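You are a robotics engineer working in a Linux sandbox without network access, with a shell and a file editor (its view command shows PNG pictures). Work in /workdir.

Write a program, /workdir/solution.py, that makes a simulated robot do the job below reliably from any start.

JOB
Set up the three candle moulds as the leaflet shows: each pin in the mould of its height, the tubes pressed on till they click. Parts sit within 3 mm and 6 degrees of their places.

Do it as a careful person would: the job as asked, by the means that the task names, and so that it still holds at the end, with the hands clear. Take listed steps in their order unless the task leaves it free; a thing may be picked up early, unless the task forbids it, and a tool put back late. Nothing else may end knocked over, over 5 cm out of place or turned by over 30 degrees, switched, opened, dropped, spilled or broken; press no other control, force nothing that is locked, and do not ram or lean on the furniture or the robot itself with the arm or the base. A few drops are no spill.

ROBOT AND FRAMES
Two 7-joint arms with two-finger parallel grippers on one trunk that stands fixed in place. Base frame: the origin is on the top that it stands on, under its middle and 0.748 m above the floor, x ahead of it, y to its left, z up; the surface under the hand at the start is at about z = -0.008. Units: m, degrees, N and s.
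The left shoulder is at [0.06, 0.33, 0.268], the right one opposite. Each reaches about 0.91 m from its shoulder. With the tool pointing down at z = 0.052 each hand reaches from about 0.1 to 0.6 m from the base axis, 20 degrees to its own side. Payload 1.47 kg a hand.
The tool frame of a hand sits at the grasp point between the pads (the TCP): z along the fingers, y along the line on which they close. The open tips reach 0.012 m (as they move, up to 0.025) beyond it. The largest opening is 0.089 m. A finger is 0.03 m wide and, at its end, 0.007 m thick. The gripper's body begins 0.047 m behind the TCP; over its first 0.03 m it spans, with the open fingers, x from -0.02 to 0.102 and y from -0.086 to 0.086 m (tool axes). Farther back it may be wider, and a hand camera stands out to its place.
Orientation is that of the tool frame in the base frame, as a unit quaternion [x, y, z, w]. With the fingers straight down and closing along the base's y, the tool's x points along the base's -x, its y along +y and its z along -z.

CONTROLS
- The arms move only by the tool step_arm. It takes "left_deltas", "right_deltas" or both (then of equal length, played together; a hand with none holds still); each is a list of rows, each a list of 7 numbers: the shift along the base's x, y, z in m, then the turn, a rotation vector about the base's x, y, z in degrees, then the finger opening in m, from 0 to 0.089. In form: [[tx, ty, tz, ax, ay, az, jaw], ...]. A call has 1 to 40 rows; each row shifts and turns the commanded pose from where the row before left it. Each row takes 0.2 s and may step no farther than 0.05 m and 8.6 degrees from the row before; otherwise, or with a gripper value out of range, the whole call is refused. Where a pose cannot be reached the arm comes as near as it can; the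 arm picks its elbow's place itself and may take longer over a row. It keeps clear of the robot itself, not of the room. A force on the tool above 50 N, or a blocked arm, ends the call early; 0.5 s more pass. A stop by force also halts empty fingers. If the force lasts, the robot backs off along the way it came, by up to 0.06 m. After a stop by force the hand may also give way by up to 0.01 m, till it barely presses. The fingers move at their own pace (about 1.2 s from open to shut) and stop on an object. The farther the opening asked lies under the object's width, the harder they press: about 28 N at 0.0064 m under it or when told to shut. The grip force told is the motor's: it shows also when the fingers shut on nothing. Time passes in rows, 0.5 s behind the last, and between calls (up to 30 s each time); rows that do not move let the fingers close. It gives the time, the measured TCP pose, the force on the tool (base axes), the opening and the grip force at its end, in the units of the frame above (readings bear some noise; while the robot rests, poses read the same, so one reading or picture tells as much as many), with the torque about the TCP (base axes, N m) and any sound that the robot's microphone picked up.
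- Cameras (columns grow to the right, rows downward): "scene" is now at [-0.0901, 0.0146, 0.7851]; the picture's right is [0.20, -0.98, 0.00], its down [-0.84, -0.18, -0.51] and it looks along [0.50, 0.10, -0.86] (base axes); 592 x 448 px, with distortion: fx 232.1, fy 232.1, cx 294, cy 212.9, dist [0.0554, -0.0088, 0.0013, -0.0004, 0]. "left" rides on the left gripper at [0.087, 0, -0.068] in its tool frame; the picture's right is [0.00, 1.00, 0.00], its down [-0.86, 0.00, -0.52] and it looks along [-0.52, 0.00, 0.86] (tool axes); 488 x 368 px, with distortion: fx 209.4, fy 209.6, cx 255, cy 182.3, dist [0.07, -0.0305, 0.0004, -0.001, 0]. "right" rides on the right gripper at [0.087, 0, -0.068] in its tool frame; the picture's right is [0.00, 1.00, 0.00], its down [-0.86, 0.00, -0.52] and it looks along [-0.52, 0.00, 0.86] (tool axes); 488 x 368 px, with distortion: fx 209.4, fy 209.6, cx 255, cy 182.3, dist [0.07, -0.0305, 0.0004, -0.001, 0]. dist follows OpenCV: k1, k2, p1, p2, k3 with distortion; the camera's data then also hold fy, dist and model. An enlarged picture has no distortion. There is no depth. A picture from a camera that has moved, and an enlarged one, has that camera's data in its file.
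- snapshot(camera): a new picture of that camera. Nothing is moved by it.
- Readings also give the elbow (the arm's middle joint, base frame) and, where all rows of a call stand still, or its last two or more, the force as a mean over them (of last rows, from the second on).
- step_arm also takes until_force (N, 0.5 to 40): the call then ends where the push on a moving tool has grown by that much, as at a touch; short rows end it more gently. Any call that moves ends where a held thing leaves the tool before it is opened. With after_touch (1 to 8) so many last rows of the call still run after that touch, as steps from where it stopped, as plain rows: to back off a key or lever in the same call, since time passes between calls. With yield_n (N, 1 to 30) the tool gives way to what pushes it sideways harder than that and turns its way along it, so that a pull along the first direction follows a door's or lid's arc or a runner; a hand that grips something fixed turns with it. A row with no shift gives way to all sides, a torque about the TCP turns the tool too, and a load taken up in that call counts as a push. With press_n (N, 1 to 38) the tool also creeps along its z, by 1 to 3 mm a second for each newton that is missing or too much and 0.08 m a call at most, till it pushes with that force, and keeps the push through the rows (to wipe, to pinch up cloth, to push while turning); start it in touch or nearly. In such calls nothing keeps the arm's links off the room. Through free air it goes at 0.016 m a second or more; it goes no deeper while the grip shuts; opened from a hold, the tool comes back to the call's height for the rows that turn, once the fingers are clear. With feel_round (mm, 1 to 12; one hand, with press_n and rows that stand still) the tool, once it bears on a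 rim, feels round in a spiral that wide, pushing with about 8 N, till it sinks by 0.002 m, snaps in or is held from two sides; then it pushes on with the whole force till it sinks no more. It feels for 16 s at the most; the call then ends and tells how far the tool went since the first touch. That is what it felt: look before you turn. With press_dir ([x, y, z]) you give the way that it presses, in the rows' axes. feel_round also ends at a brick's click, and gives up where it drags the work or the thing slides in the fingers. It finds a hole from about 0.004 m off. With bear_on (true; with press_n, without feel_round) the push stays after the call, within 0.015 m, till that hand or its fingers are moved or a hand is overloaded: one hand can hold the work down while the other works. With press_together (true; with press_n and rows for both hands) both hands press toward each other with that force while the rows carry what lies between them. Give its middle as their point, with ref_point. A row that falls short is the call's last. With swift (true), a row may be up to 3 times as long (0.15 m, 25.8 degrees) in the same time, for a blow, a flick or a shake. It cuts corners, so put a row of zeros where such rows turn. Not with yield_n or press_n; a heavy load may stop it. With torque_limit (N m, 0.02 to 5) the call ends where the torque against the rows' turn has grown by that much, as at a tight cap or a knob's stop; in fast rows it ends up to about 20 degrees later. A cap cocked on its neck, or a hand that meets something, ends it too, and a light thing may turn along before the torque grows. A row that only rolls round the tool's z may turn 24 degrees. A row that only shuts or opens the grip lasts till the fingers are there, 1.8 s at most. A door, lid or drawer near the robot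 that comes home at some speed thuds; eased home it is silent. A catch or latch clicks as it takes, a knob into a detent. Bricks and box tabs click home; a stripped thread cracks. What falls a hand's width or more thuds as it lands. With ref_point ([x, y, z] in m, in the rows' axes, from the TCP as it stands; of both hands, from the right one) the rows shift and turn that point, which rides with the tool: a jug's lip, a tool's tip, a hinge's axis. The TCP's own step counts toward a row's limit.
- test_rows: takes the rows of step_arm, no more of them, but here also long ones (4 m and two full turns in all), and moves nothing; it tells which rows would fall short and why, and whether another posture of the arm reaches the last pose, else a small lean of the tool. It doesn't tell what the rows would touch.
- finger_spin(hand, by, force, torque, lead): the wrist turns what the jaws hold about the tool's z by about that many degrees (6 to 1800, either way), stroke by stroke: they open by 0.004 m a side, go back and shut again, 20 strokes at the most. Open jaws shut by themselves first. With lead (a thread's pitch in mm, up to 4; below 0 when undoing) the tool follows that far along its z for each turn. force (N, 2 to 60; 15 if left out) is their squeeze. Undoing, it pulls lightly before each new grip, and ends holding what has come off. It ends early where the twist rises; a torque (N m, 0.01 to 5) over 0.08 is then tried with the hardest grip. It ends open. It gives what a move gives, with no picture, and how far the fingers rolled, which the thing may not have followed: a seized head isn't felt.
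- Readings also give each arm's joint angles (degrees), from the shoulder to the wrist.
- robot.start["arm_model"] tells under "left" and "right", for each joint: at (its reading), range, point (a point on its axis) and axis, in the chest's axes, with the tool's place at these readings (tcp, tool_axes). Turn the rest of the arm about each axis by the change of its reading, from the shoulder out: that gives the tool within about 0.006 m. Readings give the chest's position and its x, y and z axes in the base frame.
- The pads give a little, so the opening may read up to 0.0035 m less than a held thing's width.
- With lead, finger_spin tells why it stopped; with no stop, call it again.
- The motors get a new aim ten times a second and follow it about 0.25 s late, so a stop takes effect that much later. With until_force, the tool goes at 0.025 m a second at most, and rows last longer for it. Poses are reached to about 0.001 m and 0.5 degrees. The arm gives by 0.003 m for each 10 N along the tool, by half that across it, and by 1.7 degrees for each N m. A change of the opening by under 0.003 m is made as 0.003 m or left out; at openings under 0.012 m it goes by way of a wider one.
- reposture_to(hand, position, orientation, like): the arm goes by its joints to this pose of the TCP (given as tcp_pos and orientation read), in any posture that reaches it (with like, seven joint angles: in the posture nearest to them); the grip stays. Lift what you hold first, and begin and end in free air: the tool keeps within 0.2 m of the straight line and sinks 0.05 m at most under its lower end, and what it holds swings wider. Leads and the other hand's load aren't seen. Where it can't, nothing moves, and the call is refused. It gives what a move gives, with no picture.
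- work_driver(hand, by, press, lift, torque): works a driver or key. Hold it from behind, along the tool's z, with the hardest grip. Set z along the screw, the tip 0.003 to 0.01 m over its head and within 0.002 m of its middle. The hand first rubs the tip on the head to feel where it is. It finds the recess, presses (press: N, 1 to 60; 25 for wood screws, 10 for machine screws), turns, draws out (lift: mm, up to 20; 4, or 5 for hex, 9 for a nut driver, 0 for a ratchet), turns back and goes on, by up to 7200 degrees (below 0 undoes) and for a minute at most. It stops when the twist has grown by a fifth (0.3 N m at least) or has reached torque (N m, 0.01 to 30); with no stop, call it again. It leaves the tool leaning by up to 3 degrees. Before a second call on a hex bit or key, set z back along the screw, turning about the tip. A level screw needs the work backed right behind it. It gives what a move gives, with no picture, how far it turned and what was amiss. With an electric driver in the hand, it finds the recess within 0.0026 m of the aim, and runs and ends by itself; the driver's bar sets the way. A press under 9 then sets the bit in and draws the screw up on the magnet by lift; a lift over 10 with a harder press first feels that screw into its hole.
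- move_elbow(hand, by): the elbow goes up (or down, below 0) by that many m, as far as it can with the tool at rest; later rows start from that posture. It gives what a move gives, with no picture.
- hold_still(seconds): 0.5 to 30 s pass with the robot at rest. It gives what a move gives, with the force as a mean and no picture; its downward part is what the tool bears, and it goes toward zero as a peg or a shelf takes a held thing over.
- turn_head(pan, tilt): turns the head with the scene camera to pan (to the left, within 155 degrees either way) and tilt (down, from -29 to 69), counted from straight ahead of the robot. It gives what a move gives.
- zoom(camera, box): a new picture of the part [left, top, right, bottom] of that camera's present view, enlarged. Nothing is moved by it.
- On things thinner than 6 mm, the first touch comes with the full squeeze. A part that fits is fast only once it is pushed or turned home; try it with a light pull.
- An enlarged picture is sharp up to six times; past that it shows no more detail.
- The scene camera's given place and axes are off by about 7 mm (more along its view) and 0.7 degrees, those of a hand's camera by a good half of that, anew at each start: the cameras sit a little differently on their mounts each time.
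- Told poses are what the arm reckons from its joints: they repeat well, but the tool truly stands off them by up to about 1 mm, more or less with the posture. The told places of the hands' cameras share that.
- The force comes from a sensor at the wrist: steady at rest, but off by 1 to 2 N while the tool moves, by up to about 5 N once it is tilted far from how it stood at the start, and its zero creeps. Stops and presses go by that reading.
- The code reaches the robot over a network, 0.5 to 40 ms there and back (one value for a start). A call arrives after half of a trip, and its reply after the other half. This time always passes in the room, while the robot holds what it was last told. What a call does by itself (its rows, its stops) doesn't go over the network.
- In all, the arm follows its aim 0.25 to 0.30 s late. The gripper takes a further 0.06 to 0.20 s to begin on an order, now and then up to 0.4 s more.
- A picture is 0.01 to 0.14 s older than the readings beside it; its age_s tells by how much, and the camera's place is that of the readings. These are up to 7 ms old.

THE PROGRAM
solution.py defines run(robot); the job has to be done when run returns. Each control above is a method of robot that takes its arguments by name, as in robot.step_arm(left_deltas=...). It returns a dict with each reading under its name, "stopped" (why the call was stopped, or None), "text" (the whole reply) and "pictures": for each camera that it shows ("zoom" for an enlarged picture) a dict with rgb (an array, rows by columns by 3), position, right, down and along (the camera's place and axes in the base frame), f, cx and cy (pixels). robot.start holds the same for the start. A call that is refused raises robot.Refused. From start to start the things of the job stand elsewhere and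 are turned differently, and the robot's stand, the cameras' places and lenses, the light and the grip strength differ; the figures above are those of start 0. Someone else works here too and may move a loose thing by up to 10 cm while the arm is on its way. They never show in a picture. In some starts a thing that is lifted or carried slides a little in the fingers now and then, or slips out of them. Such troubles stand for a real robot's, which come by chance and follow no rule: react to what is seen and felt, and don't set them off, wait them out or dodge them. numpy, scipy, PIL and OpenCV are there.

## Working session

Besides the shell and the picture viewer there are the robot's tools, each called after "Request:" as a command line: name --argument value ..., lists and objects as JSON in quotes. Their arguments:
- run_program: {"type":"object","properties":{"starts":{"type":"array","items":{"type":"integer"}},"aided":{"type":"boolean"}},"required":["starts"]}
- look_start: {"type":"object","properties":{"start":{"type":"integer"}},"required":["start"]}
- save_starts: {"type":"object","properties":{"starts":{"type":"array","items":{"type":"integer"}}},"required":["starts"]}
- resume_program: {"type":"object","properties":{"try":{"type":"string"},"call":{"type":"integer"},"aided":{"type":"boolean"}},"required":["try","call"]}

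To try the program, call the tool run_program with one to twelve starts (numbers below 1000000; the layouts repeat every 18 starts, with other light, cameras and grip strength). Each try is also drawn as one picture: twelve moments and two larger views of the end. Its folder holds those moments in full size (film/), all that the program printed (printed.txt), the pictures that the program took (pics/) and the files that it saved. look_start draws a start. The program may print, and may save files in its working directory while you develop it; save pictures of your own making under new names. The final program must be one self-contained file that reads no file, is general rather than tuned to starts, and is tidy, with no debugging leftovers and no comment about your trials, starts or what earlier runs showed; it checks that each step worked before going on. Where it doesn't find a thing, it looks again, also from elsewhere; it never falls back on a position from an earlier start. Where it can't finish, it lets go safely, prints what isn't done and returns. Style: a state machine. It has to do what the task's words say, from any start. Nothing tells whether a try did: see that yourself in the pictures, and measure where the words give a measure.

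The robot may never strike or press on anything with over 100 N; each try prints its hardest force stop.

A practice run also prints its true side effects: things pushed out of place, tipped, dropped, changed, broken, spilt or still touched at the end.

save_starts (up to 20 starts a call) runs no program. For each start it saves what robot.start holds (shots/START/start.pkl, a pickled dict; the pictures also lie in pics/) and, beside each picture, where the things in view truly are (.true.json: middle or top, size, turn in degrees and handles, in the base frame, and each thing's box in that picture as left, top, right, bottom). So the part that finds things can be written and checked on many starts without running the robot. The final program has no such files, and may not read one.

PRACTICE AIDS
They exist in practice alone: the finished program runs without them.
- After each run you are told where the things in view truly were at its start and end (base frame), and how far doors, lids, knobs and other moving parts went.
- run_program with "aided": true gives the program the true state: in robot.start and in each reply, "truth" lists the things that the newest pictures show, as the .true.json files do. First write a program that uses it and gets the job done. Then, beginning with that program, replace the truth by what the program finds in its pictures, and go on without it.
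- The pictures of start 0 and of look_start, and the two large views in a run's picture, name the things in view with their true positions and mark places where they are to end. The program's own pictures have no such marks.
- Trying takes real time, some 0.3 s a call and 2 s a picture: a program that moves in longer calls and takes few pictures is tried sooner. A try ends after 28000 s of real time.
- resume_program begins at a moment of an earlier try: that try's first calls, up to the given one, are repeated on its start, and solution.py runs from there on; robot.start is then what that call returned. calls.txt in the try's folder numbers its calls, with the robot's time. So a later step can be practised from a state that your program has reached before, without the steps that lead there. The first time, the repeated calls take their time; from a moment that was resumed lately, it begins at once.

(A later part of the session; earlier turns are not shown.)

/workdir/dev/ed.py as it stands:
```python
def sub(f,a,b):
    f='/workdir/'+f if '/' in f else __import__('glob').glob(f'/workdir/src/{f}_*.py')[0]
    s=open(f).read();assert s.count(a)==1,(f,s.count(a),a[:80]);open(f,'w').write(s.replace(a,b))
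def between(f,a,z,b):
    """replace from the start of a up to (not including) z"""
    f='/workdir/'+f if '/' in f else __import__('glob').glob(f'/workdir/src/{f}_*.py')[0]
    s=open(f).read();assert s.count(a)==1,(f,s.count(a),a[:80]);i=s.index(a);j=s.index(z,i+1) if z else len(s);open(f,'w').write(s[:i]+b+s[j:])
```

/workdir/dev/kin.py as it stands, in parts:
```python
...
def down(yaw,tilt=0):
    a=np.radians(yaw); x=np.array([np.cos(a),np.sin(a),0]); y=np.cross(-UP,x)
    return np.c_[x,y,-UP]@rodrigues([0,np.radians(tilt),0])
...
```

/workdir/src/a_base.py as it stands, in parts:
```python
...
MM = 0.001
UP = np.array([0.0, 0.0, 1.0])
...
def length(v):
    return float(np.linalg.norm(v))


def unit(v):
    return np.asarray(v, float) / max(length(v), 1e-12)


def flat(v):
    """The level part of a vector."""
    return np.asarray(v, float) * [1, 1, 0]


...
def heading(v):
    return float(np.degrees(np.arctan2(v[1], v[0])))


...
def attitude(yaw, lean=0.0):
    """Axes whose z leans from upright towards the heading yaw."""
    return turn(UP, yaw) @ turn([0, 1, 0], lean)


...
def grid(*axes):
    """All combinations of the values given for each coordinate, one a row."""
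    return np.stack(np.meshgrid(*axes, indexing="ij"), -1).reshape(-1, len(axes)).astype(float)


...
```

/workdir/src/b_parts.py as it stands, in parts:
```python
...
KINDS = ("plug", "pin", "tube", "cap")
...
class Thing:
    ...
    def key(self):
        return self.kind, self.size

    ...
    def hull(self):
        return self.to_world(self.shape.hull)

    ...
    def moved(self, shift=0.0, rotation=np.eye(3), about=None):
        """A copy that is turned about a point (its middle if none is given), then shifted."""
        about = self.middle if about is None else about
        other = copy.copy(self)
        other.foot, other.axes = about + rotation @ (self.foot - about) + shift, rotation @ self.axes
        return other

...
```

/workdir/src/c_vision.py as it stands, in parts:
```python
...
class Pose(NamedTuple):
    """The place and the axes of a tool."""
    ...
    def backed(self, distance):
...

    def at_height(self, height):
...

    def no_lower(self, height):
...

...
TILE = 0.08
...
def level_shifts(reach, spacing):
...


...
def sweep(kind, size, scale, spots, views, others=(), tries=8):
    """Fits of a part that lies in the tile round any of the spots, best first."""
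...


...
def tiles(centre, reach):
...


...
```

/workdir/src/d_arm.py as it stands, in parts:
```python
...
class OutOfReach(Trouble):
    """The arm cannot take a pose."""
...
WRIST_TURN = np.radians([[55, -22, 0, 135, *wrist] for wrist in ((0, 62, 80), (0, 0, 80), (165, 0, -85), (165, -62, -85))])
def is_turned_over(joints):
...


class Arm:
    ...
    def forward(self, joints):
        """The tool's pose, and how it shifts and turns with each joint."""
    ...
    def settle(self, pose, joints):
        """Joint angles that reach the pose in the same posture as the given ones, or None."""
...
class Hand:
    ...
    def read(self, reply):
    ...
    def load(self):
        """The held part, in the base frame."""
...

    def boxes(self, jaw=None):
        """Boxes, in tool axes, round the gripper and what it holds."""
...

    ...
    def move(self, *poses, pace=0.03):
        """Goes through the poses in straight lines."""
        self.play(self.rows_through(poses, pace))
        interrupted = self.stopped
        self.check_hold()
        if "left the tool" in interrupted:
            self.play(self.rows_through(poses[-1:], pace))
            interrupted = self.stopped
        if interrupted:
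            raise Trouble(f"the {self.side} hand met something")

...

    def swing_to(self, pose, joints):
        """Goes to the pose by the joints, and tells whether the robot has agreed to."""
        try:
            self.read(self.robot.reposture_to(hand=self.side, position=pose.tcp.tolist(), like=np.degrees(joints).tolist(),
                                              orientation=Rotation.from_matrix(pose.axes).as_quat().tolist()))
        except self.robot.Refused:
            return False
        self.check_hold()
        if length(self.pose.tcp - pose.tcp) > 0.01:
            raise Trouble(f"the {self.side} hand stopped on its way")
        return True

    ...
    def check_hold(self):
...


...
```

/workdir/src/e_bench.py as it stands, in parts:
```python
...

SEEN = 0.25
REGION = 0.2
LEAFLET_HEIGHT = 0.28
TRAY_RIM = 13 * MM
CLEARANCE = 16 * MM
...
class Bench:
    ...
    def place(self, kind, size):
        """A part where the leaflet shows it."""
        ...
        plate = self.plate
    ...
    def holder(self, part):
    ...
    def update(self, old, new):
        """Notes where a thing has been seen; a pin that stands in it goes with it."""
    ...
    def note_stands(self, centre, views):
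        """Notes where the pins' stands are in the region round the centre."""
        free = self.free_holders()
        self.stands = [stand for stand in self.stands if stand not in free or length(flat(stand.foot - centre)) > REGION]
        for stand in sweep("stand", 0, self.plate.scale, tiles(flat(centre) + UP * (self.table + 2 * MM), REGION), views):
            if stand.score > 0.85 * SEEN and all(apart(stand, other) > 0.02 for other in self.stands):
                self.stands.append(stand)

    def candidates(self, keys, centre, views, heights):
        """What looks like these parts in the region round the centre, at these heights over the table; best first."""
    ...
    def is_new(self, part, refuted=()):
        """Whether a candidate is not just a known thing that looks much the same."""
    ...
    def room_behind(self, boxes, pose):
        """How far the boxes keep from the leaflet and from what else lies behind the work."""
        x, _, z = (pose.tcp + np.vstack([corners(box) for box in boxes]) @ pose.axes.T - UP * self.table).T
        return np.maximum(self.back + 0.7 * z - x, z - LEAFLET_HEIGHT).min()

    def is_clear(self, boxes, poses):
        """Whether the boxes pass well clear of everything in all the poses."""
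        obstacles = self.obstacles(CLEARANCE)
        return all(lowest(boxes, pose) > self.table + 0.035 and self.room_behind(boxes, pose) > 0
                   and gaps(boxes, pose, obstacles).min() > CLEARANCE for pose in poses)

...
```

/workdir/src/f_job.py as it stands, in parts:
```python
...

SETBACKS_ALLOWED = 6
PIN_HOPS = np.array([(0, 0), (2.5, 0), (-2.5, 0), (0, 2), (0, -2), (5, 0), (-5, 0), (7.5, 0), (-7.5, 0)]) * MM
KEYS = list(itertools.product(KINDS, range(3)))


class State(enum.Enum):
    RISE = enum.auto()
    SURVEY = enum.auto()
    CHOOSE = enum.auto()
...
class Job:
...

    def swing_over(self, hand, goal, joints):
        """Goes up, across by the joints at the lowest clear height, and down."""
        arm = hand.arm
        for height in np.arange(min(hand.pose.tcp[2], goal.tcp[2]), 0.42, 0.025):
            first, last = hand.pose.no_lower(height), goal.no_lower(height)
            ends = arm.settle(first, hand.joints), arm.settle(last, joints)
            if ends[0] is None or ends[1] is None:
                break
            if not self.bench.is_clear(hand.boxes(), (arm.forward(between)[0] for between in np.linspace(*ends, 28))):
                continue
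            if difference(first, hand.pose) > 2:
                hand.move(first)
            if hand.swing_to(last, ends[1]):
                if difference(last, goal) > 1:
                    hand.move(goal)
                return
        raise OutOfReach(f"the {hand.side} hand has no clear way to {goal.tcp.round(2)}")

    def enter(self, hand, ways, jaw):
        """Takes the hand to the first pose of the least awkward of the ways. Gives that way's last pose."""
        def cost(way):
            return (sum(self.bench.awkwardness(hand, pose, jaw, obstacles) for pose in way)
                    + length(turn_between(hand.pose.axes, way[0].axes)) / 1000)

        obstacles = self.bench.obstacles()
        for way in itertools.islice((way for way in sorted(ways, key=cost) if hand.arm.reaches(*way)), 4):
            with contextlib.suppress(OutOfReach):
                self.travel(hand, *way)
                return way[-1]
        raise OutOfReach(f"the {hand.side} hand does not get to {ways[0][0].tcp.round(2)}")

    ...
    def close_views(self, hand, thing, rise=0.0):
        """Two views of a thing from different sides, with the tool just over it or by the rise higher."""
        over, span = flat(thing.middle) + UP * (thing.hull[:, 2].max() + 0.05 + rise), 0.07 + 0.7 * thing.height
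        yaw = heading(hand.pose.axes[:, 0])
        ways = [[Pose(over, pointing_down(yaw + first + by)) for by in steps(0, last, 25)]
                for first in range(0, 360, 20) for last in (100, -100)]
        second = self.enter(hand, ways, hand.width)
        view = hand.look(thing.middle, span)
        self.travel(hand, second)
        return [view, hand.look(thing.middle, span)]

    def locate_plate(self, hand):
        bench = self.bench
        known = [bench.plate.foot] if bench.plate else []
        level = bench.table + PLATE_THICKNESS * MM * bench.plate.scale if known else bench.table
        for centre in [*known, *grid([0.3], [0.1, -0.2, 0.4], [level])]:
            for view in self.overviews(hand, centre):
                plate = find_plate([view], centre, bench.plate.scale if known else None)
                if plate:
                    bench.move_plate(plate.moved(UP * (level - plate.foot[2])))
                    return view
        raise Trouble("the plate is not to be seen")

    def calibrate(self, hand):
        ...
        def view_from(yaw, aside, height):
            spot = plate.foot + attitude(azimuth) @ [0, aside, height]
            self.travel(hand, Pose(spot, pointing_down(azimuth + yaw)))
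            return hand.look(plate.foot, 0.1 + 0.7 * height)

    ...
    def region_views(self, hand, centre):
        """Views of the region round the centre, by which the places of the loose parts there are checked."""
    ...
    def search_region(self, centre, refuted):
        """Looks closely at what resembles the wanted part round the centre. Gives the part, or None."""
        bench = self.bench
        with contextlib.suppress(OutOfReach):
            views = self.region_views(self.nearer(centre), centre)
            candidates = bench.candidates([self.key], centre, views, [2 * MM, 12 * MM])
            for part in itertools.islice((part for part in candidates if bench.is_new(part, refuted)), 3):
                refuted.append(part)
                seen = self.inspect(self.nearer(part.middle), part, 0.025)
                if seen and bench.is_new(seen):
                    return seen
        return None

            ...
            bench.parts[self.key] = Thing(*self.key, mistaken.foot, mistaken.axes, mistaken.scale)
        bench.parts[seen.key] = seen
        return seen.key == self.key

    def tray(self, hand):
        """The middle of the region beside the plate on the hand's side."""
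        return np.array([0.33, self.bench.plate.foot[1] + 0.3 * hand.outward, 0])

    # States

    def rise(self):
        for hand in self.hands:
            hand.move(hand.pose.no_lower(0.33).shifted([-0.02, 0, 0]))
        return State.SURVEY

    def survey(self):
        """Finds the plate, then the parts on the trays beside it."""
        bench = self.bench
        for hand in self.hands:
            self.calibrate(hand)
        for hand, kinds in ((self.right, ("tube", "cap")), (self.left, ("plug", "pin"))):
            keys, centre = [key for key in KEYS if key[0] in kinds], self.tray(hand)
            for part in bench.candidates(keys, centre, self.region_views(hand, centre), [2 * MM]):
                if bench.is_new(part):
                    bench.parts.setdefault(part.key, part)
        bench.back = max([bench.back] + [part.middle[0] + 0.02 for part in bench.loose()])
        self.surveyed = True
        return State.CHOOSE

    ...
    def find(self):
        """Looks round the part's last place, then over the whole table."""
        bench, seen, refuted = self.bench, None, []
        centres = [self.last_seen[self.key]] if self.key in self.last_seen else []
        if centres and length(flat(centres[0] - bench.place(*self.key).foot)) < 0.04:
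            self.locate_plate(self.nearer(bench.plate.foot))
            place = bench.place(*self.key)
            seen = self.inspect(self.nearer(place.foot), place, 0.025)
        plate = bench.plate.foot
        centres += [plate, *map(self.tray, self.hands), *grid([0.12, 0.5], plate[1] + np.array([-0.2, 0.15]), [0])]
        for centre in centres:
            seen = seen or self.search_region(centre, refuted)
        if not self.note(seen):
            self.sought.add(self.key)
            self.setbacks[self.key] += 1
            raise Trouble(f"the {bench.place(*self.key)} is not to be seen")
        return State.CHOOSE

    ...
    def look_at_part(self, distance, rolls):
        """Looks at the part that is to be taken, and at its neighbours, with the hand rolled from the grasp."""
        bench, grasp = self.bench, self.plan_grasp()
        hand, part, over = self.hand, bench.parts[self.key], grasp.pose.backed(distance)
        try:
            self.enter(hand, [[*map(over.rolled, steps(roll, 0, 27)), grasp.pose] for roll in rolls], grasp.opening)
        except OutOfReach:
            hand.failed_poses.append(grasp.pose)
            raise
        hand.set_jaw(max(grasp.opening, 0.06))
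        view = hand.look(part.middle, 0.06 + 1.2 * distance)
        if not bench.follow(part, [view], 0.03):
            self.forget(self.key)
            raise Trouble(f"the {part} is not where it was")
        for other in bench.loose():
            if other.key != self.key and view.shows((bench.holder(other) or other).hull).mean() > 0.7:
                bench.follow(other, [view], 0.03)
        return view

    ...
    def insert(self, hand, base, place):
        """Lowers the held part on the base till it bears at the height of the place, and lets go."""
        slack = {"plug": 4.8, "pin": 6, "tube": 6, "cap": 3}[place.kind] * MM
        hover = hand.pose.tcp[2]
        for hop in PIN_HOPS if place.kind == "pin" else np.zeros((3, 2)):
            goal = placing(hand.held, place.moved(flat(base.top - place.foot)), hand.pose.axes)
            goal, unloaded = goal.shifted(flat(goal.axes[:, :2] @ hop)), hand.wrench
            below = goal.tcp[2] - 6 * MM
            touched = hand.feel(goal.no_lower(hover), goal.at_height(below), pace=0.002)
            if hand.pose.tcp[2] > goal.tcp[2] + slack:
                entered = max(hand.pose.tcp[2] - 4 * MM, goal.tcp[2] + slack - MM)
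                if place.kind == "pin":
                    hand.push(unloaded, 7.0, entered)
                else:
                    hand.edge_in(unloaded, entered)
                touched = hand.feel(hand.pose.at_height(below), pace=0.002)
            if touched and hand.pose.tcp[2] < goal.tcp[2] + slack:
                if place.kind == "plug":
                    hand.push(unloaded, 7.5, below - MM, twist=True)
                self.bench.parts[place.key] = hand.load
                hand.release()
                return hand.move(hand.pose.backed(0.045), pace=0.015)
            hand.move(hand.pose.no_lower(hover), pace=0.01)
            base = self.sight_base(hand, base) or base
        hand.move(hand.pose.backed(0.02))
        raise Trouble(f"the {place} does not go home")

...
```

```bash
cd /workdir && cat > /tmp/e3.py <<'E'
import sys;sys.path.insert(0,'dev')
from ed import *
sub('e','''SEEN = 0.25
''','''SEEN, PLAINLY_SEEN = 0.25, 0.4
''')
sub('e','LEAFLET_HEIGHT = 0.28\n','LEAFLET_HEIGHT, LEAFLET_SLOPE = 0.28, 0.7\n')
sub('e','self.back + 0.7 * z - x','self.back + LEAFLET_SLOPE * z - x')
sub('e','''    def is_clear(self''','''    def standoff(self, point):
        """The point, moved off the leaflet and the robot's columns till a hand has room to look from there."""
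        point = np.minimum(point, [self.back + LEAFLET_SLOPE * (point[2] - self.table) - 0.045, np.inf, np.inf])
        for foot, radius in self.columns:
            away = flat(point - foot)
            point = point + unit(away) * max(radius + 0.11 - length(away), 0)
        return point

    def is_clear(self''')
sub('e','''        for stand in sweep("stand", 0, self.plate.scale, tiles(flat(centre) + UP * (self.table + 2 * MM), REGION), views):
''','''        spots = flat(centre) + UP * (self.table + 3 * MM) + level_shifts(REGION - TILE / 2, TILE / 2)
        for stand in sweep("stand", 0, self.plate.scale, spots, views, tries=12):
''')
between('f','    def swing_over','    def enter(','''    def crossing(self, hand, start, end):
        """The lowest clear height for a swing between two sets of joint angles, and the angles at its end; or None."""
        arm = hand.arm
        ends = [(arm.forward(joints)[0], joints) for joints in (start, end)]
        for height in np.arange(min(pose.tcp[2] for pose, _ in ends), 0.42, 0.025):
            first, last = (arm.settle(pose.no_lower(height), joints) for pose, joints in ends)
            if first is None or last is None:
                break
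            if self.bench.is_clear(hand.boxes(), (arm.forward(joints)[0] for joints in np.linspace(first, last, 28))):
                return height, last
        return None

    def swing_over(self, hand, goal, joints):
        """Goes up, across by the joints, and down. If need be, the hand is rolled over the middle of the table."""
        station = WRIST_TURN[-1 if is_turned_over(joints) else 0]
        for stops in ([], [np.r_[station[:6], end[6]] for end in (hand.joints, joints)]):
            route = [hand.joints, *stops, joints]
            crossings = [self.crossing(hand, *leg) for leg in zip(route, route[1:])]
            if all(crossings):
                break
        else:
            raise OutOfReach(f"the {hand.side} hand has no clear way to {goal.tcp.round(2)}")
        for pose, (height, end) in zip([*(hand.arm.forward(stop)[0] for stop in stops), goal], crossings):
            if height > hand.pose.tcp[2] + 4 * MM:
                hand.move(hand.pose.at_height(height))
            hand.swing_to(pose.no_lower(height - 4 * MM), end)
        if hand.pose.tcp[2] > goal.tcp[2] + 2 * MM:
            hand.move(goal)

''')
between('d','    def swing_to','        self.check_hold()\n        if length(self.pose','''    def swing_to(self, pose, joints):
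        """Goes to the pose by the joints."""
        try:
            self.read(self.robot.reposture_to(hand=self.side, position=pose.tcp.tolist(), like=np.degrees(joints).tolist(),
                                              orientation=Rotation.from_matrix(pose.axes).as_quat().tolist()))
        except self.robot.Refused as refusal:
            raise OutOfReach(f"a swing of the {self.side} arm was refused") from refusal
''')
sub('f','''        over, span = flat(thing.middle) + UP * (thing.hull[:, 2].max() + 0.05 + rise), 0.07 + 0.7 * thing.height
        yaw = heading(hand.pose.axes[:, 0])
''','''        over = self.bench.standoff(flat(thing.middle) + UP * (thing.hull[:, 2].max() + 0.05 + rise))
        yaw, span = heading(hand.pose.axes[:, 0]), 0.07 + 0.7 * thing.height
''')
sub('f','''        hand, part, over = self.hand, bench.parts[self.key], grasp.pose.backed(distance)
''','''        hand, part = self.hand, bench.parts[self.key]
        over = Pose(bench.standoff(grasp.pose.backed(distance).tcp), grasp.pose.axes)
''')
sub('f','''            spot = plate.foot + attitude(azimuth) @ [0, aside, height]
''','''            spot = bench.standoff(plate.foot + attitude(azimuth) @ [0, aside, height])
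''')
sub('f','if seen and bench.is_new(seen):','if seen and seen.score > PLAINLY_SEEN and bench.is_new(seen):')
between('f','    def tray(','    # States','')
sub('f','''        for hand, kinds in ((self.right, ("tube", "cap")), (self.left, ("plug", "pin"))):
            keys, centre = [key for key in KEYS if key[0] in kinds], self.tray(hand)
            for part in bench.candidates(keys, centre, self.region_views(hand, centre), [2 * MM]):
                if bench.is_new(part):
''','''        for hand, centre, kinds in ((self.right, RIGHT, ("tube", "cap")), (self.left, LEFT, ("plug", "pin"))):
            keys = [key for key in KEYS if key[0] in kinds]
            self.last_seen.update(dict.fromkeys(keys, centre))
            for part in bench.candidates(keys, centre, self.region_views(hand, centre), [2 * MM]):
                if (part.score > PLAINLY_SEEN or bench.holder(part)) and bench.is_new(part):
''')
sub('f','''        for centre in [*known, *grid([0.3], [0.1, -0.2, 0.4], [level])]:
''','''        for centre in [*known, *(REGIONS + UP * level)]:
''')
sub('f','''        plate = bench.plate.foot
        centres += [plate, *map(self.tray, self.hands), *grid([0.12, 0.5], plate[1] + np.array([-0.2, 0.15]), [0])]
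        for centre in centres:
''','''        for centre in [last, *REGIONS]:
''')
sub('f','''        bench, seen, refuted = self.bench, None, []
        centres = [self.last_seen[self.key]] if self.key in self.last_seen else []
        if centres and length(flat(centres[0] - bench.place(*self.key).foot)) < 0.04:
''','''        bench, last, seen, refuted = self.bench, self.last_seen[self.key], None, []
        if length(flat(last - bench.place(*self.key).foot)) < 0.04:
''')
sub('f','''SETBACKS_ALLOWED = 6
''','''SETBACKS_ALLOWED = 8
''')
sub('f','''KEYS = list(itertools.product(KINDS, range(3)))
''','''KEYS = list(itertools.product(KINDS, range(3)))

# The middles of the regions that cover the table within the arms' reach.
MIDDLE, LEFT, RIGHT = grid([0.32], [0.1, 0.39, -0.22], [0])
REGIONS = np.vstack([MIDDLE, LEFT, RIGHT, grid([0.1, 0.48], [-0.1, 0.15], [0]), grid([0.2], [-0.4, 0.5], [0])])
''')
sub('f','''                self.bench.parts[place.key] = hand.load
''','''                self.bench.parts[place.key] = hand.load.moved(UP * max(place.foot[2] - hand.load.foot[2], 0))
''')
E
python3 /tmp/e3.py; python3 dev/lint.py
```

```text
attrs never read set()
unknown attrs set()
long lines [] total 1841
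```

```bash
cd /workdir && cat /tmp/bash_jobs.1000/625cf14a3bc5/stdout | tail -40; cat /tmp/bash_jobs.1000/625cf14a3bc5/stderr | tail; wc -l src/*; cat build.sh
```

```text
11

real	14m23.427s
user	14m21.779s
sys	0m1.388s
   87 src/a_base.py
  192 src/b_parts.py
  385 src/c_vision.py
  280 src/d_arm.py
  282 src/e_bench.py
  615 src/f_job.py
 1841 total
#!/bin/sh
# ./build.sh        -> final program ; ./build.sh dev [faults file] -> with logging wrapper
cd /workdir; if [ "$1" = dev ]; then cat src/*.py $2 dev/wrap.py > solution.py; else cat src/*.py > solution.py; fi; python3 -c "import ast;ast.parse(open('solution.py').read())"
```

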